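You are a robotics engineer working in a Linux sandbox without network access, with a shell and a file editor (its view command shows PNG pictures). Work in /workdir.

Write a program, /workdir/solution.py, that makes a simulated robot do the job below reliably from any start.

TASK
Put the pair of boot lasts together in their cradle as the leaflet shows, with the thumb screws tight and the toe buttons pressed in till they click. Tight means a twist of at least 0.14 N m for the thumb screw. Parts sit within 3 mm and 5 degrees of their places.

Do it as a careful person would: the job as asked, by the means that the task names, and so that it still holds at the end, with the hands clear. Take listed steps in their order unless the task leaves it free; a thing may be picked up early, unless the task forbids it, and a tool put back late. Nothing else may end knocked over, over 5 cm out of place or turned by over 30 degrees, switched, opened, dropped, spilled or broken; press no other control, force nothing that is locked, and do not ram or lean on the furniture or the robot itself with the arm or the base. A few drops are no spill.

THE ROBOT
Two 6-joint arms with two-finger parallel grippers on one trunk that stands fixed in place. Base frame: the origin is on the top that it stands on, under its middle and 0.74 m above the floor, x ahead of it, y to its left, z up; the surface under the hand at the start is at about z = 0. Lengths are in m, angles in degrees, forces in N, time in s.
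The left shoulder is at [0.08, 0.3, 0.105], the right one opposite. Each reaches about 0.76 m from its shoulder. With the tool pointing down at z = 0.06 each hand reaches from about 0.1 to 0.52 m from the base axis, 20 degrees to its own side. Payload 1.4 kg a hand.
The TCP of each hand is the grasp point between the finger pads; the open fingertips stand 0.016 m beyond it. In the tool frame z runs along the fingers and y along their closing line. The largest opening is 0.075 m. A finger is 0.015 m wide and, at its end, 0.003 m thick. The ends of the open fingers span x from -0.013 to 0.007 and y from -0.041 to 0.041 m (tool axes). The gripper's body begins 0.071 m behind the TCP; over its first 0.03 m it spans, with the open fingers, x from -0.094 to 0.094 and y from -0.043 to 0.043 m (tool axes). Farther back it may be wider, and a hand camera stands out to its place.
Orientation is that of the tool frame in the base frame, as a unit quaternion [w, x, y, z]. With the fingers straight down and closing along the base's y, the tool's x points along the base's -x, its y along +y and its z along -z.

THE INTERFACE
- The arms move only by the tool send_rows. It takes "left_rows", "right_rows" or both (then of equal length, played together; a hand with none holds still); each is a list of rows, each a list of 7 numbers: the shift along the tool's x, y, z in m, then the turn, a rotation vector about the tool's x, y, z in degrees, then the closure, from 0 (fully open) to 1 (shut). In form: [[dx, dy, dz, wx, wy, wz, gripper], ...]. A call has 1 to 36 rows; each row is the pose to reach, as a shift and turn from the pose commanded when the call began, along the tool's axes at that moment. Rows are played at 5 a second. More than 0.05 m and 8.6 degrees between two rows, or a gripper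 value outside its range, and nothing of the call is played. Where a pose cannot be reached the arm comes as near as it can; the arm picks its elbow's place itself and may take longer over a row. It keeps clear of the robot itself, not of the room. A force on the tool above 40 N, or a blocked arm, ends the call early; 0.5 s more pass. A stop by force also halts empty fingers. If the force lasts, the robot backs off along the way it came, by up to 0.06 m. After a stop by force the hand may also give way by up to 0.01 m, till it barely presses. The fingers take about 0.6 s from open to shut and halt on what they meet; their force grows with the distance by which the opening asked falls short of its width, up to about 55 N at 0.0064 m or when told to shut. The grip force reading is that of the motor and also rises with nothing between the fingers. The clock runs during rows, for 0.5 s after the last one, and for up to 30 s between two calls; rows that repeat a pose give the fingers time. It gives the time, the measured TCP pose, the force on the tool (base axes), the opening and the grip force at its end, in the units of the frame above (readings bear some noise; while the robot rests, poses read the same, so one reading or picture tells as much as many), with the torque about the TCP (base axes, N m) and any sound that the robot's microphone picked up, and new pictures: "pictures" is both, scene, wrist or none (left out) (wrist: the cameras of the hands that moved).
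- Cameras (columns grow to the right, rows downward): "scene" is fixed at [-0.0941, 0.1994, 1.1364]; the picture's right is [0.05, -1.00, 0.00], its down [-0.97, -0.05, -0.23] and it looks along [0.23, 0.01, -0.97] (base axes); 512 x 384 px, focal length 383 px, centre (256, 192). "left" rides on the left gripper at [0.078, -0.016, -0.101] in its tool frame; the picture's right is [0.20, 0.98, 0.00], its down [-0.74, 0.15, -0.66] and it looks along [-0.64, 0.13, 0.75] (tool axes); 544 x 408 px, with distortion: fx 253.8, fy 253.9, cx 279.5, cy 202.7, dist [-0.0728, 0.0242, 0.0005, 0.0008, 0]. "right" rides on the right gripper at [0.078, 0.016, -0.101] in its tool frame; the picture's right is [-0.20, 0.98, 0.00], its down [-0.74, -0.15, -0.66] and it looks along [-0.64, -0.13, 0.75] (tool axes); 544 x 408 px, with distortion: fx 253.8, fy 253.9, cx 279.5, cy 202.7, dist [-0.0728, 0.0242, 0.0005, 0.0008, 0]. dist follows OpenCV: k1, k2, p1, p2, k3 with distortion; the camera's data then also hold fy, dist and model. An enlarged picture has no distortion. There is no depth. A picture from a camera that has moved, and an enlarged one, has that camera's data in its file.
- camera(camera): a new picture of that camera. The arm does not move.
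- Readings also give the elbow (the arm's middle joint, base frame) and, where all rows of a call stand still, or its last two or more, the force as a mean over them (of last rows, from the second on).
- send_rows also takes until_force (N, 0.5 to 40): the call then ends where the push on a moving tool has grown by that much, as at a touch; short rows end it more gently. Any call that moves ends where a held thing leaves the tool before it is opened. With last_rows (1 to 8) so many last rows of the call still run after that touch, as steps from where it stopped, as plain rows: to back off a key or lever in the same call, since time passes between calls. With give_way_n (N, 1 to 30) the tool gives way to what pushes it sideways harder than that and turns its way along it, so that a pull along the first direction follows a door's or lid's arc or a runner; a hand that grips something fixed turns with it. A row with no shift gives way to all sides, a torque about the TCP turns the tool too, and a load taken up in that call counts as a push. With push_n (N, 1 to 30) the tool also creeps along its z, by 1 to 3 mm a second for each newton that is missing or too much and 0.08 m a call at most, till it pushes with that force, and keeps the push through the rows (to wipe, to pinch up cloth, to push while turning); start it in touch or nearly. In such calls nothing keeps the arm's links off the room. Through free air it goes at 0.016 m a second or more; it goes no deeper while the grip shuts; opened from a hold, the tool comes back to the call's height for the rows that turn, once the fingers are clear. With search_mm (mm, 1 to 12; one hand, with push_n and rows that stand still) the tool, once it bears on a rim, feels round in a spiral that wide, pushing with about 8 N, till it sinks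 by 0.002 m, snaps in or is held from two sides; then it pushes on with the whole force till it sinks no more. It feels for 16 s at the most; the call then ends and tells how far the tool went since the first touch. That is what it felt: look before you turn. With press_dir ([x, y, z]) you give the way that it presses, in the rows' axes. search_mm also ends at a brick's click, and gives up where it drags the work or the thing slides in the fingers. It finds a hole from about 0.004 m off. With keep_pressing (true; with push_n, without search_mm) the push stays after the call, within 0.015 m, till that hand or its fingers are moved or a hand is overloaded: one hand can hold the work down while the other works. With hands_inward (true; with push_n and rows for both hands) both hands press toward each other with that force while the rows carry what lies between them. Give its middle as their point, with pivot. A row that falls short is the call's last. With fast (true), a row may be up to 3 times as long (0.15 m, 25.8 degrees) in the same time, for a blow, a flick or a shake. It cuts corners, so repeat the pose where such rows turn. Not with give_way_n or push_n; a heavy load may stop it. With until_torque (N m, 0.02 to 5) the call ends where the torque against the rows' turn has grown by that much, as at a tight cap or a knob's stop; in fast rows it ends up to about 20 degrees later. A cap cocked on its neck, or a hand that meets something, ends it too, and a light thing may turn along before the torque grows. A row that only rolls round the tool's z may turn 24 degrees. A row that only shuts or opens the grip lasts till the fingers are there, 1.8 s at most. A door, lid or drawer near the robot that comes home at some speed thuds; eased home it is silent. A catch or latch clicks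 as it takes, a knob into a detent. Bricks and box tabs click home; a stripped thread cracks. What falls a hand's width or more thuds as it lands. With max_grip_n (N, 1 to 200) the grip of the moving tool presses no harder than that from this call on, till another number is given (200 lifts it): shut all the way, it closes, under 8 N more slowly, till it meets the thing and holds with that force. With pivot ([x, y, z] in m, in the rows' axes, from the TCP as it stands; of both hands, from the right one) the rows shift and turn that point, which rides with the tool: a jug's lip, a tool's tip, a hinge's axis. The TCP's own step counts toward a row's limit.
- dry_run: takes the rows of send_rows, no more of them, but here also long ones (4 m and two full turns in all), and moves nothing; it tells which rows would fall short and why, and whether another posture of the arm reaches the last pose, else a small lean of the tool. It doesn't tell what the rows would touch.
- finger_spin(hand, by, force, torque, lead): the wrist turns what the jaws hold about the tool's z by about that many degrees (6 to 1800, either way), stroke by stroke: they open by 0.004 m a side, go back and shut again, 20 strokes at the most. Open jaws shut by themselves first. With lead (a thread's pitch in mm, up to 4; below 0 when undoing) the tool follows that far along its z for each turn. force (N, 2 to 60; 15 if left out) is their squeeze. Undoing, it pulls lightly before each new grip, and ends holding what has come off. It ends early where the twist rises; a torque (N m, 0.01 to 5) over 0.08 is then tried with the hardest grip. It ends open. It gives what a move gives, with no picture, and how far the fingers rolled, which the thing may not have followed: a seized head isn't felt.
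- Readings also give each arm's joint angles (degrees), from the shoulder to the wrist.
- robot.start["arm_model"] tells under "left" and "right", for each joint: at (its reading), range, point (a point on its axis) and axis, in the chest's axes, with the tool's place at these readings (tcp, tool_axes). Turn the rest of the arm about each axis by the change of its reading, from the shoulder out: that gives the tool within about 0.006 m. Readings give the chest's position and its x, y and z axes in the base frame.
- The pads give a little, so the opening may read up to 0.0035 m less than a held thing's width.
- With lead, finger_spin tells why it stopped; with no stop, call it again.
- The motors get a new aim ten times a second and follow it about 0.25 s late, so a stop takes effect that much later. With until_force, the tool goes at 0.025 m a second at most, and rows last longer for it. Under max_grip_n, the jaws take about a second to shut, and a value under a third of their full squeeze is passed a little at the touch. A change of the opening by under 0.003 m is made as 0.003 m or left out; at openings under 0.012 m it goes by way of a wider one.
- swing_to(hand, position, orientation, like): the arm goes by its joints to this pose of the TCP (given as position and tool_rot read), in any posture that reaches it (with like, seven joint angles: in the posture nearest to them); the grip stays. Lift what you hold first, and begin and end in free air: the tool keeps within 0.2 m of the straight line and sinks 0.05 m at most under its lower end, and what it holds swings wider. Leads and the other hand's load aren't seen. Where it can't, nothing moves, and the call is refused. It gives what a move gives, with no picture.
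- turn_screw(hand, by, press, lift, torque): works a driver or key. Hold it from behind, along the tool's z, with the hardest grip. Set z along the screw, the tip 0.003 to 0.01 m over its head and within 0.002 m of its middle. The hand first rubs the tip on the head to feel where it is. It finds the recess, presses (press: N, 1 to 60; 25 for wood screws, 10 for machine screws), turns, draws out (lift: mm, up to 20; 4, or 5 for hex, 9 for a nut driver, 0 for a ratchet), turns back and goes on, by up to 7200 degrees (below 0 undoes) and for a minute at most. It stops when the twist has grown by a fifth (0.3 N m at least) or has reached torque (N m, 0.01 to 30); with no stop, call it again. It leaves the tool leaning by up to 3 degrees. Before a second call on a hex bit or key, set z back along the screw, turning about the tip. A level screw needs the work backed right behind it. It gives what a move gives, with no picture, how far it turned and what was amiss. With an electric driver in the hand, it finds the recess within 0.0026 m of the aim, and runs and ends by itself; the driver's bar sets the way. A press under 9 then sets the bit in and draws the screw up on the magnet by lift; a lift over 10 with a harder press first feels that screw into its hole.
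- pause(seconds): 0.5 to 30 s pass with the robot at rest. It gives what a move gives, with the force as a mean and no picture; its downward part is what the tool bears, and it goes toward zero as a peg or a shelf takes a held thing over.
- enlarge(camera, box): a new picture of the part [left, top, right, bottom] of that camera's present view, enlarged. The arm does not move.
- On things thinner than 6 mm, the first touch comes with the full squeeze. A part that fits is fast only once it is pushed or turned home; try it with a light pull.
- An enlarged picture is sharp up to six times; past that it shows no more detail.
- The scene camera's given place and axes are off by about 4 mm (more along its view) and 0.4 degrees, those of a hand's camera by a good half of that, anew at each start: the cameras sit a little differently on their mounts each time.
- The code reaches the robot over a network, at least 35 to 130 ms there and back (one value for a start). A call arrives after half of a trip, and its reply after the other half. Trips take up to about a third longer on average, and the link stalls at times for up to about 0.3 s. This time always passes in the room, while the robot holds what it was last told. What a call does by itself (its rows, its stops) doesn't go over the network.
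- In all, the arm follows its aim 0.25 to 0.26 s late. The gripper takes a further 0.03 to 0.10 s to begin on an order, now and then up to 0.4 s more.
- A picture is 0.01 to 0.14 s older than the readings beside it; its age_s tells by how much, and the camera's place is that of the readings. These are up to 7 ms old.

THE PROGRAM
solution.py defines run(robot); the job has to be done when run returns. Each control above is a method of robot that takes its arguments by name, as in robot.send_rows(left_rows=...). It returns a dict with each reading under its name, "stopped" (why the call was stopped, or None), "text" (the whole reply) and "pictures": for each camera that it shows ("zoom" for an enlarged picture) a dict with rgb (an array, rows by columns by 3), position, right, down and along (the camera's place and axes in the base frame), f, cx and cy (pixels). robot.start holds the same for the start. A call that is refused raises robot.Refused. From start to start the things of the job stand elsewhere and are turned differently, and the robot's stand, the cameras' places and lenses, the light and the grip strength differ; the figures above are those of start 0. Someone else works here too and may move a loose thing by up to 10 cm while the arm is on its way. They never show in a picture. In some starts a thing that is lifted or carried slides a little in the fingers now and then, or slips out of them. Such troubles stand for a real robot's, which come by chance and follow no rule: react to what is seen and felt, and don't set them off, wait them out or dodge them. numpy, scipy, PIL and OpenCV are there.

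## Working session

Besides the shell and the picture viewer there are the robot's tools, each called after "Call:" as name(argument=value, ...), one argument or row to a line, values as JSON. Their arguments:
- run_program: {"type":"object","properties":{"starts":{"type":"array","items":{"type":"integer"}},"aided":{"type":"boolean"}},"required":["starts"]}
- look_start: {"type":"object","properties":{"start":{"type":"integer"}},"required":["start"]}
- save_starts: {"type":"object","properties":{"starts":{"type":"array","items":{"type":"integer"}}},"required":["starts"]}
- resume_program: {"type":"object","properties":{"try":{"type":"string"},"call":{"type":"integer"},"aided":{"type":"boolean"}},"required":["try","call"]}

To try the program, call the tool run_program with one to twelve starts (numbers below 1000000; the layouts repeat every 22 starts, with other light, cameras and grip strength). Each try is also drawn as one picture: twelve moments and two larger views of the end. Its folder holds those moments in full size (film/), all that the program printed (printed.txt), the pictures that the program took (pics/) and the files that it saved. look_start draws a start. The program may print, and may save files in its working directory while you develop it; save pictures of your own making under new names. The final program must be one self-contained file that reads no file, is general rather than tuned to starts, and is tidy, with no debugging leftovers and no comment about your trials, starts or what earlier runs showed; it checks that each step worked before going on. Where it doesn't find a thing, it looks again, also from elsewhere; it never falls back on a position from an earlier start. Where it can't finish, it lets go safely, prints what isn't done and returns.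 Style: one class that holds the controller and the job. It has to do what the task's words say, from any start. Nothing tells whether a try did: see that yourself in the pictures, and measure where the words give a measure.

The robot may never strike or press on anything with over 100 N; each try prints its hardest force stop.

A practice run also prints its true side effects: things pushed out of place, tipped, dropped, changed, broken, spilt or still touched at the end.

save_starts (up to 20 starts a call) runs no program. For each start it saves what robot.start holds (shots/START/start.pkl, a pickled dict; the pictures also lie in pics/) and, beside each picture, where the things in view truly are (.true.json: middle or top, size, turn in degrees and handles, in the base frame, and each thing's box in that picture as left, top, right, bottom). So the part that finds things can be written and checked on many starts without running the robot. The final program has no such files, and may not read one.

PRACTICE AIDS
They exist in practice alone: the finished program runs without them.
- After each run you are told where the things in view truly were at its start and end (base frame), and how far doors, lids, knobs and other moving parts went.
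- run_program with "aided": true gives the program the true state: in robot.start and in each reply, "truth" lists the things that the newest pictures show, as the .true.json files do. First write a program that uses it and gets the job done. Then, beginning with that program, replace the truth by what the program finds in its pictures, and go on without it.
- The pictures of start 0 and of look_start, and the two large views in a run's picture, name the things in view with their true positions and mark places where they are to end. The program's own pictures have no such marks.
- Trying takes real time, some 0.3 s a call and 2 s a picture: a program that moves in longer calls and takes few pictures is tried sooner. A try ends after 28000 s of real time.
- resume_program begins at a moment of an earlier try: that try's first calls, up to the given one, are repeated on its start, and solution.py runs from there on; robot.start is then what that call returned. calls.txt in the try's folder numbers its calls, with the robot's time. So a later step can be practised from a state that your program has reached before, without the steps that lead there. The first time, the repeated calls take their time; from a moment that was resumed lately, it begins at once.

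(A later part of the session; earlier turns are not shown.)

```bash
cd /workdir/src; cat c_vision.py c_wgrasp.py d_state.py
```

```text
# ----------------------------------------------------------------------------------------------------- vision

# The cells of the maps of the table, and the heights at which room is mapped and blocks are sought.
CELL = 8 * MM
CELLS = np.stack(np.meshgrid(np.arange(-0.12, 0.72, CELL), np.arange(-0.75, 0.9, CELL), 0, indexing='ij'), -1)[:, :, 0]
PLACES = CELLS[6:-10:3, ::3].reshape(-1, 3)
ROOM_LEVELS = np.array([2, 14, 26, 38, 50]) * MM
BLOCK_LEVELS = np.array([8, 28, 55, 82]) * MM


def layers(heights):
    return CELLS + np.multiply.outer(heights, [0, 0, 1])[:, None, None]


def cells_under(points):
    cells = np.round((points[..., :2] - CELLS[0, 0, :2]) / CELL).clip(0, np.array(CELLS.shape[:2]) - 1)
    return tuple(np.moveaxis(cells.astype(int), -1, 0))


def footprint(points):
    """The cells under these points and next to them."""
    mask = np.zeros(CELLS.shape[:2], np.uint8)
    mask[cells_under(points)] = 1
    return cv2.dilate(mask, np.ones((3, 3))) > 0


def make_view(picture):
    """An undistorted picture with its edge features and its reported camera pose."""
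    rgb = picture['rgb']
    centre = np.array([picture['cx'], picture['cy']]) - 0.5
    if 'dist' in picture:
        bent, straight = (np.array([[picture['f'], 0, centre[0]], [0, fy, centre[1]], [0, 0, 1]])
                          for fy in (picture['fy'], picture['f']))
        maps = cv2.initUndistortRectifyMap(bent, np.array(picture['dist'], float), None, straight,
                                           rgb.shape[1::-1], cv2.CV_32FC1)
        rgb = cv2.remap(rgb, *maps, cv2.INTER_CUBIC, borderMode=cv2.BORDER_REPLICATE)
    axes = Rotation.from_matrix(np.c_[picture['right'], picture['down'], picture['along']]).as_matrix()
    return Record(rgb=cv2.GaussianBlur(rgb, (0, 0), 0.7), focal=picture['f'], centre=centre, tints={},
                  size=np.array(rgb.shape[1::-1]), reported=pose(axes, picture['position']))


def project(view, points):
    """Pixels of points in the camera's frame; those behind the camera fall far outside."""
    depth = points[..., 2:]
    return np.where(depth > 0.02, view.focal * points[..., :2] / np.maximum(depth, 0.02) + view.centre, -1e4)


def in_picture(view, pixels, border=3):
    return np.all((pixels >= border) & (pixels < view.size - 1 - border), -1)


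def sample(image, pixels):
    """Image values at pixels (rows x columns x 2)."""
    return cv2.remap(image, pixels.astype(np.float32), None, cv2.INTER_LINEAR, borderMode=cv2.BORDER_REPLICATE)


def ramp(values, zero, one):
    return np.clip((values - zero) / (one - zero), 0, 1)


def shades(view):
    """Logarithms of red over green and of blue over green, which depend little on shadow, and of the brightness."""
    logs = np.log(view.rgb.astype(np.float32) + 8)
    return np.stack([logs[..., 0] - logs[..., 1], logs[..., 2] - logs[..., 1], logs[..., 1]], -1)


def tint(view, name):
    """How well each pixel fits a material's colour, from 0 to 255; colours are judged against the table's."""
    if name not in view.tints:
        red, blue, light = np.moveaxis(shades(view) - np.float32(view.source.table), -1, 0)
        rules = {'table': lambda: ramp(np.hypot(red, 0.85 * blue), 0.06, 0.04) * ramp(light, -1.1, -0.9),
                 'green': lambda: ramp(red, -0.05, -0.15) * ramp(blue, -0.1, -0.3),
                 'brown': lambda: ramp(red, 0.05, 0.1) * ramp(red, 0.4, 0.3) * ramp(abs(blue + 0.08), 0.25, 0.17),
                 'red': lambda: ramp(red, 0.35, 0.5) * ramp(blue + 0.25 * red, -0.05, 0.1),
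                 'blue': lambda: ramp(blue - red, 0.4, 0.6),
                 'brass': lambda: ramp(blue, -0.3, -0.55) * ramp(red, -0.02, 0.08) * ramp(red, 0.6, 0.45),
                 'pale': lambda: ramp(blue, -0.02, 0.04) * ramp(light, -0.5, -0.3),
                 'steel': lambda: np.ones_like(red),
                 'hollow': lambda: ramp(cv2.morphologyEx(light, cv2.MORPH_BLACKHAT, np.ones((27, 27))), 0.45, 0.75)}
        view.tints[name] = np.round(255 * rules[name]()).astype(np.uint8)
    return view.tints[name]


def ground(view):
    """How well each pixel fits the table or the cradle."""
    return np.maximum(tint(view, 'table'), tint(view, 'brown'))


def silhouette(view, triangles):
    """The pixels that triangles in the camera's frame cover."""
    mask = np.zeros(view.size[::-1], np.uint8)
    for corners in np.round(project(view, triangles[triangles[..., 2].min(1) > 0.021])).astype(np.int32):
        cv2.fillConvexPoly(mask, corners, 255)
    return mask


def seen_at(view, image, points):
    """Values from 0 to 1 that an image of the view has at points of the room; 0 outside it."""
    pixels = project(view, apply(inverse(view.camera), points.reshape(-1, 3)))
    columns, rows = np.round(pixels).clip(0, view.size - 1).astype(int).T
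    return (in_picture(view, pixels, 1) * image[rows, columns] / np.float32(255)).reshape(points.shape[:-1])


def at_height(view, pixel, height):
    """Where the ray through a pixel comes down to a height; far off if it doesn't."""
    ray = view.camera[:3, :3] @ np.r_[(pixel - view.centre) / view.focal, 1]
    return view.camera[:3, 3] + ray * (view.camera[2, 3] - height) / max(-ray[2], 0.01)


def best_matches(maps, weights, points, yaws):
    """Match a template, given by points with x, y and the number of a map, to maps of the table.

    Yields the places where it matches, best first; for each a list of scores and poses over the yaws, best first.
    """
    scores, half = [], int(norm(points[:, :2]).max() / CELL) + 2
    for yaw in yaws:
        cells = np.round(points[:, :2] @ turn(Z, yaw)[:2, :2].T / CELL).astype(int) + half
        kernels = np.zeros((len(maps), 2 * half + 1, 2 * half + 1), np.float32)
        np.add.at(kernels, (points[:, 2].astype(int), *cells.T), weights)
        scores.append(sum(cv2.filter2D(layer, -1, kernel, borderType=cv2.BORDER_CONSTANT)
                          for layer, kernel in zip(maps, kernels) if kernel.any()))
    scores, cells = np.reshape(scores, (len(yaws), -1)), CELLS.reshape(-1, 3)
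    for _ in range(4):
        distances = norm(cells - cells[scores.max(0).argmax()])
        near = np.flatnonzero(distances < 0.04)
        best = near[scores[:, near].argmax(1)]
        yield sorted([(row[i], shift(*cells[i]) @ turn(Z, yaw)) for row, i, yaw in zip(scores, best, yaws)],
                     key=lambda match: -match[0])
        scores[:, distances < 0.07] = -1


def block_template(shape):
    """Points within a block at each of BLOCK_LEVELS, and points just outside it, with their weights."""
    points, weights, step = [], [], CELL / 2
    places = grid(*[np.arange(-0.1, 0.1, step)] * 2)
    for level, height in enumerate(BLOCK_LEVELS):
        solid_there = shape.points[shape.points[:, 2] > height, :2]
        distance = cKDTree(np.r_[solid_there, [[9, 9]]]).query(places)[0]
        below = cKDTree(shape.points[:, :2]).query(places)[0]
        inside, outside = distance < 2.5 * MM, (distance > 7 * MM) & (below < 0.015)
        points.append(np.c_[places, np.full(len(places), level)][inside | outside])
        weights.append(np.where(inside, 1, -0.5)[inside | outside])
    weights = np.concatenate(weights)
    return weights / weights.clip(0).sum(), np.concatenate(points)


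def hidden(points, triangles, slack=1.2 * MM):
    """Which points the triangles hide; both are in the camera's frame."""
    normals = np.cross(triangles[:, 1] - triangles[:, 0], triangles[:, 2] - triangles[:, 0])
    offsets = np.sum(normals * triangles[:, 0], 1)
    facing = offsets < -1e-12
    triangles, normals, offsets = triangles[facing], normals[facing], offsets[facing]
    rays = unit(points).astype(np.float32)
    within = np.ones((len(points), len(triangles)), bool)
    for corner in range(3):
        within &= rays @ unit(np.cross(triangles[:, corner], triangles[:, corner - 2])).T.astype(np.float32) < 1e-5
    ray, face = np.nonzero(within)
    distance = offsets[face] / np.minimum(np.sum(rays[ray] * normals[face], 1), -1e-20)
    out = np.zeros(len(points), bool)
    out[ray[distance < norm(points[ray]) - slack]] = True
    return out


def cradle_edges(shape, eye, focal):
    """The cradle's rims, and the feet of those walls that show wide enough."""
    to_eye = eye - shape.upper[:, 0]
    ahead = np.sum(shape.outward * to_eye, 1)
    width = focal * ahead * (shape.upper[:, 0, 2] - shape.lower[:, 0, 2]) / norm(to_eye) ** 2
    outer = np.arange(len(width)) < 4
    return np.r_[shape.upper[(width < 0) | (width > 3)], shape.lower[(width > 3) | (outer & (width >= 0))]]


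def outline(view, thing, place, blockers):
    """Points on the edges that a thing shows at this place in the camera's frame, and the edges' directions."""
    shape, eye = thing.shape, inverse(place)[:3, 3]
    if thing.kind == 'cradle':
        edges = cradle_edges(shape, eye, view.focal)
        lift = np.zeros((len(edges), 3))
    else:
        facing = np.sum(shape.between * (eye - shape.smooth.mean(1))[:, None], -1) > 0
        rim = facing[:, 0] != facing[:, 1]
        edges = np.r_[shape.sharp, shape.smooth[rim]]
        lift = np.r_[np.zeros((len(shape.sharp), 3)), shape.between[rim].sum(1) * 0.1 * MM]
    ends = apply(place, edges)
    lengths = np.minimum(view.focal * norm(np.cross(unit(ends[:, 0]), unit(ends[:, 1]))), 1000)
    total = np.cumsum(lengths)
    marks = np.arange(0.5, total[-1], np.clip(total[-1] / 700, 2, 7))
    edge = np.searchsorted(total, marks)
    directions = edges[edge, 1] - edges[edge, 0]
    points = edges[edge, 1] - directions * ((total[edge] - marks) / lengths[edge])[:, None]
    seen = apply(place, points + lift[edge])
    shown = in_picture(view, project(view, seen))
    shown[shown] = ~hidden(seen[shown], np.r_[apply(place, shape.triangles), blockers])
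    return points[shown], unit(directions[shown])


def edge_geometry(view, place, points, directions):
    """Pixels of edge points, the edges' normals in the picture, and how a twist moves the edges along them."""
    seen = apply(place, points)
    pixels = project(view, seen)
    normals = unit(project(view, seen + 1e-4 * directions @ place[:3, :3].T) - pixels)[:, ::-1] * [1, -1]
    slopes = view.focal / seen[:, 2:] * np.c_[normals, -np.sum(normals * seen[:, :2], 1) / seen[:, 2]]
    return pixels, normals, np.c_[slopes, np.cross(seen, slopes)]


def edge_strength(view, thing, points, pixels, normals, reach):
    """Contrast along each normal, and how far the thing's colour borders on it."""
    across = pixels[:, None] + np.arange(-reach - 2, reach + 3)[:, None] * normals[:, None]
    along = normals[:, None, ::-1] * [1, -1]
    red, green, blue = np.moveaxis(sum(sample(view.rgb, across + k * along) / 3.0 for k in (-1.3, 0, 1.3)), -1, 0)
    features = np.stack([(red + green + blue) / 3, 2 * (green - red), 1.2 * (green - blue)], -1)
    light = cv2.blur(features[..., 0], (9, 1))[:, 2:-2] + 15
    colour = sample(tint(view, thing.colour), across) / 255
    colour = np.maximum(colour[:, :-4], colour[:, 4:])
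    if thing.kind == 'screw':
        colour[points[:, 2] < -6.5 * MM] = 1
    return norm(features[:, 3:-1] - features[:, 1:-3]) / light, 0.25 + 0.75 * colour


DRAWS = np.r_[np.zeros((1, 6)), np.random.default_rng(0).normal(size=(1200, 6))]
FEWEST_EDGE_POINTS = 16


def search_edges(view, thing, place, doubt, blockers):
    """The place within the doubt that puts most of the outline on edges, found from coarse to fine."""
    limit = np.inf
    for _ in range(5):
        points, directions = outline(view, thing, place, blockers)
        if len(points) < FEWEST_EDGE_POINTS:
            break
        step = 1 + len(points) // 220
        points, directions = points[::step], directions[::step]
        pixels, normals, motion = edge_geometry(view, place, points, directions)
        narrowed = np.linalg.inv(np.linalg.inv(doubt) + motion.T @ motion / len(points) / limit ** 2)
        twists = DRAWS @ np.linalg.cholesky((narrowed + narrowed.T) / 2).T
        offsets = motion @ twists.T
        scatter = offsets.std()
        if scatter < 1:
            break
        reach = int(min(3 * scatter + 3, 90))
        contrast, colour = edge_strength(view, thing, points, pixels, normals, reach)
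        scores = (np.minimum(contrast / 0.2, 1) * colour).astype(np.float32)
        scores = cv2.dilate(scores, np.ones((1, 1 + 2 * int(scatter / 6)), np.uint8))
        scores = cv2.GaussianBlur(scores, (0, 1), max(0.7, scatter / 6))
        scores -= scores.mean(1, keepdims=True)
        scores[:, [0, -1]] = 0
        columns = np.clip(np.round(offsets).astype(int) + reach, 0, 2 * reach)
        place = from_twist(twists[np.take_along_axis(scores, columns, 1).sum(0).argmax()]) @ place
        limit = scatter / 4.5
    return place


def fit_edges(view, thing, expected, doubt, blockers):
    """Fit a thing's outline to the picture, near the place expected in the camera's frame.

    Gives the place, what the edges tell about a twist of it (information and pull), and the share that matched.
    """
    place = search_edges(view, thing, expected, doubt, blockers)
    prior = np.linalg.inv(doubt)
    for widening in (2.5, 1.4, 1):
        points, directions = outline(view, thing, place, blockers)
        if len(points) < FEWEST_EDGE_POINTS:
            return None
        pixels, normals, motion = edge_geometry(view, place, points, directions)
        tolerance = max(0.8, 0.3 * MM * view.focal / np.median(apply(place, points)[:, 2]))
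        reach = int(2 * tolerance * widening + 2)
        contrast, colour = edge_strength(view, thing, points, pixels, normals, reach)
        before, middle, after = contrast[:, :-2], contrast[:, 1:-1], contrast[:, 2:]
        steps = np.arange(1 - reach, reach)
        worth = (middle >= before) * (middle > after) * ramp(middle, 0.02, 0.11) * colour[:, 1:-1]
        best = np.arange(len(points)), np.argmax(worth * middle ** 0.3 * np.exp(-2 * (steps / reach) ** 2), 1)
        fraction = np.clip((before - after)[best] / np.minimum(2 * (before - 2 * middle + after)[best], -1e-6), -1, 1)
        targets = pixels + (steps[best[1]] + fraction)[:, None] * normals
        for _ in range(4):
            pixels, _, motion = edge_geometry(view, place, points, directions)
            errors = np.sum((targets - pixels) * normals, 1)
            matched = worth[best] / (1 + (errors / (1.5 * tolerance * widening)) ** 2) ** 2
            weighted = motion.T * matched / (2.5 * tolerance ** 2)
            information, pull = weighted @ motion, weighted @ errors
            twist = np.linalg.solve(information + prior, pull + prior @ to_twist(expected @ inverse(place)))
            place, pull = from_twist(twist) @ place, pull - information @ twist
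    return Record(place=place, information=information, pull=pull, share=matched.mean(), count=len(points),
                  points=points, matched=matched)


# ------------------------------------------------------------------------------------------ grasps and fits

# For each kind of part, in millimetres. 'by' and 'toward' name a thing and a distance from the heel: these give the
< truncated lines 291-346 >
...05, -0.01)), spheres[:, :3])
    gaps = cKDTree(part.shape.points).query(centres)[0] - spheres[:, 3]
    clear = (gaps - 0.06 * norm(spheres[:, :3] - [0, 0, 0.016]).clip(0, 0.05)).min((1, 2)) > 0
    return Record(width=width, opening=opening, back=HANDLING[part.kind].back, across=twist == 0,
                  grasps=grasps[clear], dislikes=dislikes[clear])


def spins_of(part, places, step):
    """For each place of a part the poses that it can't be told from, beginning with one whose y is level."""
    if part.kind in BLOCKS:
        return places[:, None]
    first = np.degrees(np.arctan2(places[:, 2, 1], places[:, 2, 0]))
    return places[:, None] @ turn(Z, first[:, None] + np.arange(0, 360, step))


def attitudes_of(part):
    """How a part may be turned as it goes into its seat, and how much each way is disliked; a button may lean."""
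    spins, leans = grid([0] if part.kind in BLOCKS else np.arange(0, 360, 15),
                        (0, -7.5, 7.5) if part.kind == 'button' else [0]).T
    tip = shift(0, 0, part.shape.points[:, 2].min())
    return tip @ turn(Z, spins) @ turn(Y, leans) @ inverse(tip), np.abs(leans) / 6


def blindness(part, grasps):
    """How badly the hand's camera would show where a held screw's tip is, or the tenon under a held heel."""
    if part.kind == 'heel':
        tenon = apply(inverse(grasps @ camera_mount(part.side)), np.array([[85, 0, -10]]) * MM)[:, 0]
        return 2 * np.maximum(ramp(np.abs(tenon[:, 1] / tenon[:, 2]), 0.7, 1), grasps[:, 0, 0] < 0)
    sideways = np.degrees(np.arccos(unit(apply(grasps, camera_mount(1)[None, :3, 3])[:, 0])[:, 2]))
    return 4 * (part.kind == 'screw') * (ramp(sideways, 27, 12) + ramp(sideways, 65, 90))


# ------------------------------------------------------------------------------------------------- the robot's job

COLOURS = {'cradle': 'brown', 'heel': 'green', 'fore': 'green', 'instep': 'green', 'screw': 'brass',
           'thimble': 'steel', 'button': None}

# Small parts: the tint that gives one away, if not its own colour, and that patch's area; how far the origin lies
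# above the patch; the tilts at which the part can rest, with the patch's height. Lengths are in millimetres.
CLUES = {'screw': (None, 330), 'thimble': ('hollow', 65), 'button': (None, 200)}
PATCH_SHIFTS = {'screw': 0, 'thimble': -4, 'button': 2}
RESTS = {'screw': ((82, 11), (180, 6), (0, 62)), 'thimble': ((0, 42),), 'button': ((90, 7), (180, 8), (0, 11))}

# The twist that a screw is given (N m), its thread's pitch (mm) and the forces tried on a button (N).
TWIST, PITCH, PUSHES = 0.22, 1.0, (14, 19, 25)
EMPTY = 0.003
LEAFLET_SLOPE = 1.46
SAFE_HEIGHT = 0.11
PARKED = {'left': np.array([0., -10, 60, 70, 90, 0]), 'right': np.array([20., -10, 60, 70, 90, 0])}

# What is unknown of an arm, with standard deviations: for each joint its offset, its give under one N m, its play
# and a part that drifts as the arm moves; then the twists by which its foot and its camera's seat are off.
OFFSET, GIVE, PLAY, DRIFT, FOOT, SEAT = (slice(6 * i, 6 * i + 6) for i in range(6))
DRIFT_SIZE = np.array([0.12, 0.06, 0.07, 0.1, 0.12, 0.12])
ARM_DOUBT = np.r_[1, 1, 1, 2.5, 2.5, 3, 0.01, 0.1, 0.1, 0.6, 0.6, 0.01, [0.08] * 6, DRIFT_SIZE,
                  np.sqrt(np.diag(spread((1, 1, 2.5), (0.4, 0.6, 0.01)))), np.sqrt(np.diag(spread(2, 0.25)))]
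USUAL_ERRORS = np.where(np.arange(36) == PLAY.start, -0.12, 0)

# By how many degrees a joint's command has to lead before the joint slips.
STICKING = 0.3

# How many degrees an arm keeps from postures in which it has failed, and how far the guard's model may be off.
SHUNNED, GUARD_DOUBT = 8, 6 * MM

# How far the hand goes, roughly, for one degree of each joint.
JOINT_LEVERS = np.array([0.4, 0.4, 0.35, 0.25, 0.2, 0.13]) * DEGREE


class LastAssembler:
    """Drives the two arms and puts the lasts together."""

    def __init__(self, robot):
        self.robot = robot
        self.random = np.random.default_rng(0)
        self.doubt = np.zeros((0, 0))
        self.scene = Record(name='scene', errors=np.zeros(6), sightings=0,
                            slot=self.new_slot(np.diag(spread(8, 0.4))))
        self.arms = [Record(name=name, side=side, errors=USUAL_ERRORS.copy(), slot=self.new_slot(ARM_DOUBT ** 2),
                            q=None, sense=np.zeros(6), command=None, sag=np.zeros(6), grip=0.0, opening=FULL_OPENING,
                            held=None, hold=None, barred=[], sightings=0) for name, side in SIDES.items()]
        self.busy, self.latched = self.arms[0], False
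        self.cradle = self.new_thing('cradle', 'cradle', 0)
        self.parts = [self.new_thing(f'{name} {kind}', kind, side) for kind in ORIGINS for name, side in SIDES.items()]
        for part in self.parts:
            part.holds = [hold_of(part, *sizes) for sizes in HOLDS[part.kind]]
        for source in self.arms + [self.scene]:
            source.table, source.samples = np.array([0.06, -0.18, 4.9]), []
        self.stand = stand_points()
        self.clear = np.zeros((len(ROOM_LEVELS), *CELLS.shape[:2]), bool)
        self.no_leaflet = np.zeros(CELLS.shape[1], bool)
        self.wall, self.far, self.clutter, self.daring = 0.41, 0.4, None, 0.0
        self.views, self.unmapped, self.dismissed = [], [], []
        self.unsearched = np.ones(len(PLACES))
        self.note(robot.start)

    def new_slot(self, variances):
        """Room in the filter for some more unknowns."""
        size = len(self.doubt)
        self.doubt = np.diag(np.r_[np.diag(self.doubt), variances])
        return np.arange(size, len(self.doubt))

    def new_thing(self, name, kind, side):
        return Record(name=name, kind=kind, side=side, pose=None, last_seen=None, holder=None, seated=False, done=False,
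                      shape=cradle_shape() if kind == 'cradle' else part_shape(kind, side),
                      colour=COLOURS[kind] or ('red' if side > 0 else 'blue'), slot=self.new_slot(np.ones(6)))

    # ------------------------------------------------------------------------------- what is where

    def known(self):
        return [thing for thing in [self.cradle] + self.parts if thing.pose is not None]

    def world_pose(self, thing):
        return thing.pose if thing.holder is None else self.tool(thing.holder) @ thing.pose

    def misreading(self, arm, q, sense):
        """By how much the joints truly stand off their readings."""
        errors = arm.errors
        return errors[OFFSET] + errors[GIVE] * weight_torques(arm.side, q) + errors[PLAY] * sense + errors[DRIFT]

    def true_posture(self, arm):
        return arm.q + self.misreading(arm, arm.q, arm.sense)

    def foot(self, arm):
        return shift(*shoulder(arm.side)) @ from_twist(arm.errors[FOOT]) @ shift(*-shoulder(arm.side))

    def tool(self, arm, postures=None):
        """Where the tool truly is, now or in the given true postures."""
        return tool_pose(arm.side, self.true_posture(arm) if postures is None else postures, self.foot(arm))

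    def postures(self, arm, tools):
        return posture(arm.side, inverse(self.foot(arm)) @ tools)

    def mount(self, arm):
        return camera_mount(arm.side) @ from_twist(arm.errors[SEAT])

    def note(self, reply):
        """Take in the readings of a reply; the drifting errors are forgotten as the arms move."""
        for arm in self.arms:
            q = np.delete(np.array(reply[f'{arm.name}_joint angles'], float), 2)
            arm.opening = max(0.0, reply[f'{arm.name}_opening'])
            if arm.q is not None and np.abs(q - arm.q).max() > 0.05:
                moved = q - arm.q
                arm.sense = np.clip(arm.sense + 5 * moved, -1, 1)
                kept = np.exp(-0.1 - norm(moved) / 30 - np.abs(moved) / 15)
                slot = arm.slot[DRIFT]
                arm.errors[DRIFT] *= kept
                self.doubt[slot] *= kept[:, None]
                self.doubt[:, slot] *= kept
                self.doubt[slot, slot] += (1 - kept ** 2) * DRIFT_SIZE ** 2
            arm.q = q
        for sound in re.findall('snap|click|pop', reply.get('heard') or ''):
            self.latched = sound != 'pop'
        return reply

    def put(self, thing, place, lengths, angles, holder=None):
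        """Start a thing's estimate anew; its doubts are in millimetres and degrees along its parent's axes."""
        thing.pose, thing.holder = place, holder
        self.doubt[thing.slot] = 0
        self.doubt[:, thing.slot] = 0
        self.loosen(thing, lengths, angles)

    def loosen(self, thing, lengths, angles):
        axes = twist_map(pose(thing.pose[:3, :3].T))
        axes[5] *= 0.001 if thing.kind in PROFILES else 1
        self.doubt[np.ix_(thing.slot, thing.slot)] += axes @ spread(lengths, angles) @ axes.T

    def unsettle(self, part, degrees):
        """Allow that a held part has swung about the line between the finger pads."""
        axes = twist_map(inverse(part.pose) @ shift(0, 0, 8 * MM))
        self.doubt[np.ix_(part.slot, part.slot)] += axes @ spread(0.5, (0.5, degrees, 0.5)) @ axes.T

    def view_of(self, source, picture):
        view = make_view(picture)
        view.source, view.gripper = source, np.zeros((0, 3, 3))
        if source is not self.scene:
            view.q = posture(source.side, view.reported @ inverse(camera_mount(source.side)))
            view.q = view.q if np.abs(view.q - source.q).max() < 0.6 else source.q
            view.sense, source.q = source.sense, view.q
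            view.gripper = apply(inverse(self.mount(source)), gripper_triangles(source.opening))
        view.camera = self.camera_of(view)[0]
        view.open = cv2.erode(255 - silhouette(view, view.gripper), np.ones((7, 7)))
        return view

    def camera_of(self, view):
        """Where the camera truly was, and how the filter's unknowns twist it in its own frame."""
        source, effect = view.source, np.zeros((6, len(self.doubt)))
        effect[:, source.slot[-6:]] = np.eye(6)
        if source is self.scene:
            return view.reported @ from_twist(source.errors), effect
        frames = links(source.side, view.q + self.misreading(source, view.q, view.sense), self.foot(source))
        camera = frames[-1] @ self.mount(source)
        points, axes = joint_lines(source.side, frames)
        joints = twist_map(inverse(camera)) @ np.c_[np.cross(points, axes), axes].T * DEGREE
        for block, factor in ((OFFSET, 1), (GIVE, weight_torques(source.side, view.q)), (PLAY, view.sense), (DRIFT, 1)):
            effect[:, source.slot[block]] = joints * factor
        effect[:, source.slot[FOOT]] = twist_map(inverse(camera) @ self.foot(source) @ shift(*shoulder(source.side)))
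        return camera, effect

    def aim_doubt(self, view):
        """By how many degrees the camera may have pointed elsewhere."""
        view.camera, effect = self.camera_of(view)
        return np.sqrt(np.trace(effect[3:] @ self.doubt @ effect[3:].T)) / DEGREE

    def expect(self, view, thing):
        """A thing's place in the camera's frame, and how the filter's unknowns twist it."""
        camera, effect = self.camera_of(view)
        if thing.holder is view.source:
            place = inverse(self.mount(thing.holder)) @ thing.pose
            effect[:, thing.holder.slot[:-6]] = 0
        else:
            place = inverse(camera) @ self.world_pose(thing)
        effect[:, thing.slot] = -twist_map(place)
        return place, -effect

    def blockers(self, view, thing, place):
        """Triangles, in the camera's frame, of whatever may stand between the camera and a thing."""
        toward, extent = place[:3, 3], norm(thing.shape.sparse).max()
        triangles = [view.gripper]
        for other in self.known():
            if other is not thing and other is not self.cradle:
                there = inverse(view.camera) @ self.world_pose(other)
                nearest = toward * np.clip(there[:3, 3] @ toward / (toward @ toward), 0, 1)
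                if norm(there[:3, 3] - nearest) < extent + norm(other.shape.sparse).max():
                    triangles.append(apply(there, other.shape.triangles))
        return np.concatenate(triangles)

    def absorb(self, view, thing, fit):
        """Kalman update from a fitted outline, iterated because the first corrections are large."""
        own = twist_map(fit.place)
        pixel = norm(fit.place[:3, 3]) / view.focal
        blur = 0.3 * pixel / np.sqrt(np.var(fit.points, 0).sum())
        flaws = own @ spread(0.1 + 0.1 * pixel / MM, 0.06 + blur / DEGREE * np.array(
            [1, 1, 1e3 if thing.kind in PROFILES else 0.5])) @ own.T
        if thing.kind == 'button':
            top = twist_map(fit.place @ shift(0, 0, 4.5 * MM))
            flaws += top @ spread(0, 10) @ top.T
        scaling = 0.3 * blur if thing.kind == 'cradle' else blur + 0.05 * (thing.kind in PROFILES)
        flaws[:3, :3] += np.outer(fit.place[:3, 3], fit.place[:3, 3]) * scaling ** 2
        softening = np.linalg.inv(np.eye(6) + fit.information @ flaws)
        information, pull = softening @ fit.information, softening @ fit.pull
        done = np.zeros(len(self.doubt))
        for _ in range(3):
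            place, effect = self.expect(view, thing)
            cross = self.doubt @ effect.T
            gain = cross @ np.linalg.inv(np.eye(6) + information @ effect @ cross)
            step = gain @ (information @ (to_twist(fit.place @ inverse(place)) + effect @ done) + pull) - done
            done += step
            for source in self.arms + [self.scene]:
                source.errors += step[source.slot]
            for other in self.known():
                other.pose = other.pose @ from_twist(step[other.slot])
            if np.abs(step).max() < 0.2:
                break
        self.doubt -= gain @ information @ cross.T
        self.doubt = (self.doubt + self.doubt.T) / 2
        view.camera = self.camera_of(view)[0]

    def measure(self, view, thing, lengths=0.5, angles=0.4):
        """Fit a thing in a view, allowing that much beyond the filter's doubt; None if too little of it shows."""
        place, effect = self.expect(view, thing)
        if not in_picture(view, project(view, apply(place, thing.shape.sparse))).any():
            return None
        own = twist_map(place)
        doubt = 1.5 * effect @ self.doubt @ effect.T + own @ spread(lengths, angles) @ own.T
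        return fit_edges(view, thing, place, doubt, self.blockers(view, thing, place))

    def try_at(self, view, thing, place, lengths, angles):
        """Fit a thing's shape near a supposed place in the room, whatever is known of the thing itself."""
        camera, effect = self.camera_of(view)
        local, own = inverse(camera) @ place, twist_map(inverse(camera) @ pose(position=place[:3, 3]))
        doubt = effect @ self.doubt @ effect.T + own @ spread(lengths, angles) @ own.T
        return fit_edges(view, thing, local, doubt, self.blockers(view, thing, local))
```

```bash
cd /workdir/src; cat c_wgrasp.py e_motion.py
```

```text
# ------------------------------------------------------------------------------------------ grasps and fits

# For each kind of part, in millimetres. 'by' and 'toward' name a thing and a distance from the heel: these give the
# seat its place and its heading. 'approach' leads, in the seat's frame, to where the part is aimed, and 'stages'
# lead on to where it is let go; there it may stay 'slack' too high. 'depth' is how far it goes in, 'proud' how
# far it stands out till it is fastened, 'height' where it lies on the table and 'back' where the hand is clear of it.
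HANDLING = {
    'fore': Record(by=('cradle', 220), toward=('cradle', 126), approach=((-1.5, 0, 45), (-1.5, 0, 11)),
                   stages=((-1.5, 0, 3), (1.5, 0, -2)), slack=2.5, depth=7, proud=0, height=0, back=55),
    'heel': Record(by=('fore', 126), toward=('cradle', 20), approach=((-2.5, 0, 78), (-2.5, 0, 54)),
                   stages=((-2.5, 0, 42), (-0.5, 0, 28), (0, 0, 11), (0, 0, -2)), slack=2.5, depth=49, proud=0, height=0,
                   back=75),
    'instep': Record(by=('fore', 153), toward=('heel', SCREW_HOLE), approach=((12, 0, 58), (6, 0, 17), (1, 0, 15)),
                     stages=((-1, 0, 13), (-0.5, 0, 5), (0, 0, -2)), slack=2.5, depth=10, proud=0, height=0, back=55),
    'screw': Record(by=('instep', SCREW_HOLE), toward=('instep', 0), approach=((0, 0, 80), (0, 0, 57)),
                    stages=((0, 0, 47), (0, 0, 36), (0, 0, 24)), slack=2.5, depth=53, proud=5, height=11.5, back=45),
    'thimble': Record(by=('heel', BORE), toward=('heel', 0), approach=((0, 0, 60), (0, 0, 38)),
                      stages=((0, 0, 28), (0, 0, 19), (0, 0, 10)), slack=2.5, depth=34, proud=0, height=38, back=45),
    'button': Record(by=('fore', SOCKET), toward=('fore', 0), approach=((0, 0, 40), (0, 0, 13)),
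                     stages=((0, 0, -1.5),), slack=4, depth=7, proud=0, height=7, back=45)}

# Ways to hold a part: its width between the fingers and their opening, in millimetres. For a turned part also the
# height on its axis where they close, and by how many degrees they are turned from across it to along it.
# Only the first way seats a part; the others fetch it from awkward places.
HOLDS = {'fore': ((26, 42), (26, 35)), 'heel': ((54, 75), (54, 68)), 'instep': ((54, 72), (54, 66)),
         'screw': ((22, 34, 0, 0), (22, 27.5, 0, 0), (6, 14, -16, 0), (6, 14, -28, 0)),
         'thimble': ((21, 33, 0, 0), (21, 26.5, 0, 0)),
         'button': ((14, 24, 2, 0), (14, 19.5, 0, 0), (19, 27, -3.5, 90), (19, 27, -3.5, -90))}
LIFT = 45

# Where the blocks are pinched (distance from the heel, height), and where on the pads a turned part is held
# (tool x and z); each with how much it is disliked.
PINCHES = {'fore': ((117, 19, 0), (117, 27, 0.6), (117, 34, 1.5)), 'heel': ((70, 48, 0), (70, 62, 0.7), (70, 78, 1.5)),
           'instep': ((112, 66, 0), (112, 71, 0.4), (112, 78, 1.2))}
PAD_SPOTS = ((0, 7, 0), (0, 10, 0.3), (1, 12, 0.8), (1.5, 14, 1.5))


def block_grasps(part):
    """Across a block's flanks or its tenon, and as a last resort by its dowel."""
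    def place(along, across, height):
        return shift(*np.subtract((along, across * part.side, height), ORIGINS[part.kind]) * MM)

    for along, height, dislike in PINCHES[part.kind]:
        middle = np.mean([flank(along, side, height - 8)[0, 1] for side in (1, -1)]) * (part.kind != 'fore')
        for heading, tilt, roll in grid((0, 180), np.arange(-60, 46, 7.5), [0] if part.kind == 'fore' else (0, -11, 11)):
            yield (place(along, middle, height) @ turn(Z, heading) @ turn(X, roll) @ DOWN @ turn(Y, tilt)
                   @ shift(0, 0, -8 * MM), dislike + (tilt / 30) ** 2 + (roll / 7) ** 2)
    for heading, tilt in grid(np.arange(0, 360, 15), (-15, 0, 15)) if part.kind == 'fore' else []:
        yield place(*DOWEL, DECK + 5) @ turn(Z, heading) @ DOWN @ turn(Y, tilt) @ shift(-1.5 * MM, 0, -12.5 * MM), 6


def hold_of(part, width, opening, height=0, twist=0):
    """A way to hold a part, with the tool poses in its frame that keep the open hand clear, and their dislikes."""
    found = block_grasps(part) if part.kind in BLOCKS else [
        (shift(0, 0, height * MM) @ turn(X, twist) @ DOWN @ turn(Y, tilt) @ shift(-x * MM, 0, -z * MM), dislike)
        for tilt in np.arange(-180, 180, 7.5) for x, z, dislike in PAD_SPOTS]
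    grasps, dislikes = map(np.array, zip(*found))
    spheres = hand_spheres(0, opening * MM)
    centres = apply(grasps[:, None] @ shift(0, 0, np.arange(0, -0.05, -0.01)), spheres[:, :3])
    gaps = cKDTree(part.shape.points).query(centres)[0] - spheres[:, 3]
    clear = (gaps - 0.06 * norm(spheres[:, :3] - [0, 0, 0.016]).clip(0, 0.05)).min((1, 2)) > 0
    return Record(width=width, opening=opening, back=HANDLING[part.kind].back, across=twist == 0,
                  grasps=grasps[clear], dislikes=dislikes[clear])


def spins_of(part, places, step):
    """For each place of a part the poses that it can't be told from, beginning with one whose y is level."""
    if part.kind in BLOCKS:
        return places[:, None]
    first = np.degrees(np.arctan2(places[:, 2, 1], places[:, 2, 0]))
    return places[:, None] @ turn(Z, first[:, None] + np.arange(0, 360, step))


def attitudes_of(part):
    """How a part may be turned as it goes into its seat, and how much each way is disliked; a button may lean."""
    spins, leans = grid([0] if part.kind in BLOCKS else np.arange(0, 360, 15),
                        (0, -7.5, 7.5) if part.kind == 'button' else [0]).T
    tip = shift(0, 0, part.shape.points[:, 2].min())
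    return tip @ turn(Z, spins) @ turn(Y, leans) @ inverse(tip), np.abs(leans) / 6


def blindness(part, grasps):
    """How badly the hand's camera would show where a held screw's tip is, or the tenon under a held heel."""
    if part.kind == 'heel':
        tenon = apply(inverse(grasps @ camera_mount(part.side)), np.array([[85, 0, -10]]) * MM)[:, 0]
        return 2 * np.maximum(ramp(np.abs(tenon[:, 1] / tenon[:, 2]), 0.7, 1), grasps[:, 0, 0] < 0)
    sideways = np.degrees(np.arccos(unit(apply(grasps, camera_mount(1)[None, :3, 3])[:, 0])[:, 2]))
    return 4 * (part.kind == 'screw') * (ramp(sideways, 27, 12) + ramp(sideways, 65, 90))

    # ------------------------------------------------------------------------------- room to move

    def arm_spheres(self, arm, postures, in_hand):
        """Centres and radii of spheres given in the tool frame, followed by those of the arm's links."""
        frames = links(arm.side, postures, self.foot(arm))
        groups = {6: in_hand, **ARM_SPHERES}
        return (np.concatenate([apply(frames[link], spheres[:, :3]) for link, spheres in groups.items()], -2),
                np.concatenate([spheres[:, 3] for spheres in groups.values()]))

    def other(self, arm):
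        return self.arms[arm is self.arms[0]]

    def standing_points(self, without=None):
        """Points on the robot's stand and on the known things that no hand holds."""
        return np.concatenate([self.stand] + [apply(thing.pose, thing.shape.points) for thing in self.known()
                                              if thing.holder is None and thing is not without])

    def room(self, arm, without=None, floor=0.0, parked=False):
        """Everything that an arm has to keep clear of, with the other arm as it stands or as it will be parked."""
        other = self.other(arm)
        q = PARKED[other.name] if parked else self.true_posture(other)
        spheres = np.r_[np.column_stack(self.arm_spheres(other, q, self.carried(other))),
                        [(*shoulder(other.side)[:2], z, 0.043) for z in (0.05, 0.1, 0.15, 0.19)]]
        clouds = [self.standing_points(without), self.clutter_points(),
                  sphere_points(spheres[spheres[:, 3] > 9 * MM] + [0, 0, 0, 0.018])]
        return Record(tree=cKDTree(np.concatenate(clouds), balanced_tree=False), floor=floor)

    def gaps(self, arm, postures, room, in_hand):
        """Free distance round each sphere of hand and arm, and then the guard's, for a stack of true postures."""
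        centres, radii = self.arm_spheres(arm, postures, in_hand)
        free = np.minimum(room.tree.query(centres, distance_upper_bound=0.085, eps=0.1)[0], 0.085)
        free = np.minimum(free, centres[..., 2] - np.maximum(room.floor, self.support(centres)))
        free = np.minimum(free, self.wall - centres[..., 1])
        upper_arm, hand = links(arm.side, postures, self.foot(arm))[1], slice(len(in_hand))
        local = apply(inverse(upper_arm), centres[:, hand])
        free[:, hand] = np.minimum(free[:, hand], segment_distance(local, (0, 0, 0), (0, 0, 0.264)) - 0.04)
        return np.c_[free - radii, guard_gap(postures - arm.errors[OFFSET]) + GUARD_DOUBT]

    def within_limits(self, arm, postures):
        """Degrees that true postures have to spare; negative out of reach, close above the shoulder or if barred."""
        q = postures - arm.errors[OFFSET]
        upper, lower, hand = np.moveaxis(np.cumsum(q[..., 1:4], -1) * DEGREE, -1, 0)
        ahead = 0.02 + 0.264 * np.sin(upper) + 0.245 * np.sin(lower) - 0.06 * np.cos(lower) + 0.074 * np.sin(hand)
        spare = np.nan_to_num(np.minimum(np.minimum(q - LOWEST, HIGHEST - q).min(-1), (ahead - 0.06) * 300), nan=-99)
        if arm.barred:
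            spare = np.minimum(spare, cKDTree(arm.barred).query(np.nan_to_num(postures))[0] - SHUNNED)
        return spare

    def leaned(self, arm, tools):
        """A stack of tool poses, each leaning outward as far as the arm needs to reach it well."""
        axes = unit(np.cross(tools[:, :3, 3] - shoulder(arm.side), [0, 0, 1]))
        tools, spare = tools.copy(), self.within_limits(arm, self.postures(arm, tools))
        for _ in range(3):
            short = np.flatnonzero(spare < 8)
            if len(short):
                tried = pose(Rotation.from_rotvec(axes[short] * 5 * DEGREE).as_matrix() @ tools[short, :3, :3],
                             tools[short, :3, 3])
                gained = self.within_limits(arm, self.postures(arm, tried))
                better = gained >= spare[short]
                tools[short[better]], spare[short[better]] = tried[better], gained[better]
        return tools

    def carried(self, arm, opening=None):
        """Spheres of the hand and of what it holds."""
        spheres = hand_spheres(arm.side, arm.opening if opening is None else opening)
        if arm.held is None:
            return spheres
        points = apply(arm.held.pose, thin(arm.held.shape.points, 0.016 if arm.held.kind in BLOCKS else 0.008))
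        return np.r_[spheres, np.c_[points, np.full(len(points), 3 * MM)]]

    def free_way(self, arm, start, end, room, in_hand, margin):
        """Whether the straight way in joint space keeps the margin, or no less than its two ends do."""
        shares = np.linspace(0, 1, 3 + int(np.abs(end - start) @ JOINT_LEVERS / 0.03))
        postures = start + np.outer(shares, end - start)
        spare = self.within_limits(arm, postures)
        if spare.min() < min(0, spare[0], spare[-1]):
            return False
        gaps = self.gaps(arm, postures, room, in_hand)
        travel = shares[:, None] * (np.abs(end - start) @ JOINT_LEVERS)
        needed = np.minimum(gaps[0] + 0.1 * travel, gaps[-1] + 0.1 * travel[::-1]) - 3 * MM
        return bool(np.all(gaps >= np.minimum(margin, needed)))

    def route(self, arm, goal, room, in_hand, margin):
        """Postures from the present one to the goal by a short free way, or None."""
        start = self.true_posture(arm)
        if self.free_way(arm, start, goal, room, in_hand, margin):
            return [start, goal]
        scales = self.random.uniform(0.15, 1, (900, 1))
        stops = start + self.random.random((900, 1)) * (goal - start)
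        stops += scales * (self.random.normal(size=(900, 6)) * [12, 14, 14, 18, 12, 25] + [0, -14, -14, 0, 0, 0])
        stops = stops[self.within_limits(arm, stops) > 2]
        stops = stops[self.gaps(arm, stops, room, in_hand).min(1) > margin + 5 * MM]
        outward, inward = (np.abs(stops - end) @ JOINT_LEVERS for end in (start, goal))
        firsts, lasts = [], []
        for stop in stops[np.argsort(outward + inward)[:90]]:
            first, last = (self.free_way(arm, end, stop, room, in_hand, margin) for end in (start, goal))
            if first and last:
                return [start, stop, goal]
            for a, b in [(stop, b) for b in lasts[:3] if first] + [(a, stop) for a in firsts[:3] if last]:
                if self.free_way(arm, a, b, room, in_hand, margin):
                    return [start, a, b, goal]
            firsts += [stop] * first
            lasts += [stop] * last
        return None

    # ------------------------------------------------------------------------------- moving

    def resync(self, arm):
        """Make the commanded pose known again, by commanding the pose that the arm reads."""
        arm.command = tool_pose(arm.side, np.clip(arm.q + arm.sag, LOWEST + 0.5, HIGHEST - 0.5))
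        x, y, z, w = Rotation.from_matrix(arm.command[:3, :3]).as_quat().tolist()
        try:
            self.note(self.robot.swing_to(hand=arm.name, position=arm.command[:3, 3].tolist(),
                                          orientation=[w, x, y, z], like=np.insert(arm.q, 2, 0).tolist()))
        except self.robot.Refused:
            self.log('resync refused')

    def rows(self, arm, commands):
        twists = to_twist(inverse(arm.command) @ commands)
        rows = np.c_[twists[:, :3], unwound(twists[:, 3:]) / DEGREE, np.full(len(twists), arm.grip)]
        return {f'{arm.name}_rows': rows.tolist()}

    def send(self, arm, commands, **options):
        """Play commanded tool poses as rows; gives the last reply, with 'complete' false if it ended early."""
        for first in range(0, len(commands), 36):
            rows = self.rows(arm, commands[first:first + 36])
            reply = self.note(self.robot.send_rows(**rows, pictures='none', **options))
            reply['complete'] = not reply['stopped'] and 'out of reach' not in reply['text']
            if not reply['complete']:
                arm.command = tool_pose(arm.side, arm.q + arm.sag)
                break
            arm.command = commands[first:first + 36][-1]
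        return reply

    def commands_for(self, arm, postures):
        """Tool poses to command so that the arm truly passes through these postures, and the last readings due."""
        lead, sense, leads, senses = np.zeros(6), arm.sense, [], []
        for step in np.diff(postures, axis=0, prepend=self.true_posture(arm)[None]):
            lead, sense = np.clip(lead + 6 * step, -1, 1), np.clip(sense + 5 * step, -1, 1)
            leads.append(lead)
            senses.append(sense)
        readings = postures - self.misreading(arm, postures, np.array(senses))
        aims = np.clip(readings + arm.sag + STICKING * np.array(leads), LOWEST + 0.3, HIGHEST - 0.3)
        return tool_pose(arm.side, aims), readings[-1]

    def paced(self, commands, speed):
        """Rows along a finely sampled way that start and end gently; speed is in metres a second."""
        steps = to_twist(inverse(commands[:-1]) @ commands[1:])
        rows = np.maximum(norm(steps[:, :3]) / (speed / 5), norm(steps[:, 3:]) / (min(8, 2 + 30 * speed) * DEGREE))
        rows = np.r_[0, np.cumsum(rows + 1e-9)]
        count = int(np.ceil(rows[-1] + min(1.3, rows[-1])))
        pace = np.minimum(1, 0.55 * np.minimum(np.arange(count) + 1, count - np.arange(count) - 0.2))
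        where = np.interp(np.cumsum(pace) / pace.sum() * rows[-1], rows, np.arange(len(rows)))
        before = np.minimum(where.astype(int), len(steps) - 1)
        return commands[before] @ from_twist(steps[before] * (where - before)[:, None])

    def follow(self, arm, legs, speed, learn=1.0, **options):
        """Move along legs of finely sampled true postures, and learn that share of the arm's sag at the end."""
        commands, due = self.commands_for(arm, np.concatenate(legs))
        rows, last = [], arm.command
        for leg in np.split(commands, np.cumsum([len(leg) for leg in legs[:-1]], dtype=int)):
            miss = to_twist(inverse(leg[0]) @ last)
            rows.append(self.paced(leg @ from_twist(np.outer(np.linspace(1, 0, len(leg)), miss)), speed))
            last = rows[-1][-1]
        reply = self.send(arm, np.concatenate(rows + [last[None]]), **options)
        self.log('~', learn, due - arm.q, (self.tool(arm)[:3, 3] - self.tool(arm, legs[-1][-1])[:3, 3]) / MM, legs[-1][-1] - legs[0][0])
        if reply['complete']:
            arm.sag = np.clip(arm.sag + learn * (due - arm.q), -6, 6)
        else:
            self.resync(arm)
        return reply

    def steer(self, arm, goals, speed=0.05, learn=0.6, **options):
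        """Move the tool straight through one or more poses; false if they are out of reach or the arm is stopped."""
        tools = np.r_[self.tool(arm)[None], np.reshape(goals, (-1, 4, 4))]
        legs = [self.postures(arm, blend(a, b, np.linspace(0, 1, 12))) for a, b in zip(tools, tools[1:])]
        if np.isnan(legs).any():
            return False
        return self.follow(arm, legs, speed, learn, **options)['complete']

    def permitted(self, arm, way, onward):
        """Whether the robot would let an arm go a way and onward, once it is under way; bars what it won't."""
        postures = np.r_[way[np.linspace(0, len(way) - 1, 37 - len(onward)).astype(int)[1:]], onward]
        text = self.robot.dry_run(**self.rows(arm, self.commands_for(arm, postures)[0]))['text']
        short = [int(row) - 1 for row in re.findall(r'\d+', text.partition('(')[0])]
        short = [row for count, row in enumerate(short) if row != count or row > 8]
        on_way = [row for row in short if row < 36 - len(onward)]
        arm.barred += list(postures[on_way or short[-1:]])
        if short:
            self.log('barred', arm.name, postures[short[0]], short[0], len(short), guard_gap(postures[short[0]] - arm.errors[OFFSET]) / MM, text.partition('(')[2][:70])
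        return not short

    def travel(self, arm, goal, room=None, onward=np.zeros((0, 6))):
        """Go to a true posture through free air; false if there is no way there and onward, or the arm was stopped."""
        room, in_hand = room or self.room(arm), self.carried(arm, max(arm.opening, FULL_OPENING * (1 - arm.grip)))
        for margin in (0.022, 0.022, 0.012, 0.012, 0.006):
            if self.within_limits(arm, np.r_[goal[None], onward]).min() <= 0:
                break
            stops = self.route(arm, goal, room, in_hand, margin)
            legs = stops and [np.linspace(a, b, 40) for a, b in zip(stops, stops[1:])]
            if legs and self.permitted(arm, np.concatenate(legs), onward):
                reply = self.follow(arm, legs, 0.22, 0.85)
                if not reply['complete'] and 'left the tool' not in (reply['stopped'] or ''):
                    self.back_off(arm, np.concatenate(legs))
                return reply['complete']
        return False

    def back_off(self, arm, postures):
        """After a stop on a way, bar what lies just ahead and go a little way back."""
        along = np.cumsum(norm(np.diff(postures, axis=0, prepend=postures[:1])))
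        here = along[norm(postures - self.true_posture(arm)).argmin()]
        arm.barred.append(postures[np.abs(along - here - 3).argmin()])
        self.follow(arm, [np.linspace(self.true_posture(arm), postures[np.abs(along - here + 8).argmin()], 12)], 0.08, 0)

    def set_opening(self, arm, opening, **options):
        grip = 1 - min(opening / FULL_OPENING, 1)
        if abs(grip - arm.grip) > 0.01:
            arm.grip = grip
            self.send(arm, np.stack([arm.command] * 3), **options)

    def park(self, arm):
        """Lift an arm out of the way of the other one and of the fixed camera."""
        for _ in range(3):
            if np.abs(self.true_posture(arm) - PARKED[arm.name]).max() < 8 or self.travel(arm, PARKED[arm.name]):
                return
            arm.barred = [q for q in arm.barred if norm(q - PARKED[arm.name]) > 2 * SHUNNED]
            self.withdraw(arm, up=LIFT)

    def wake(self, arm):
        """Shut the fingers and rise from the pose in which the arm was left."""
        self.resync(arm)
        arm.grip = 1.0
        self.follow(arm, [np.linspace(self.true_posture(arm), PARKED[arm.name], 40)], 0.2)
```

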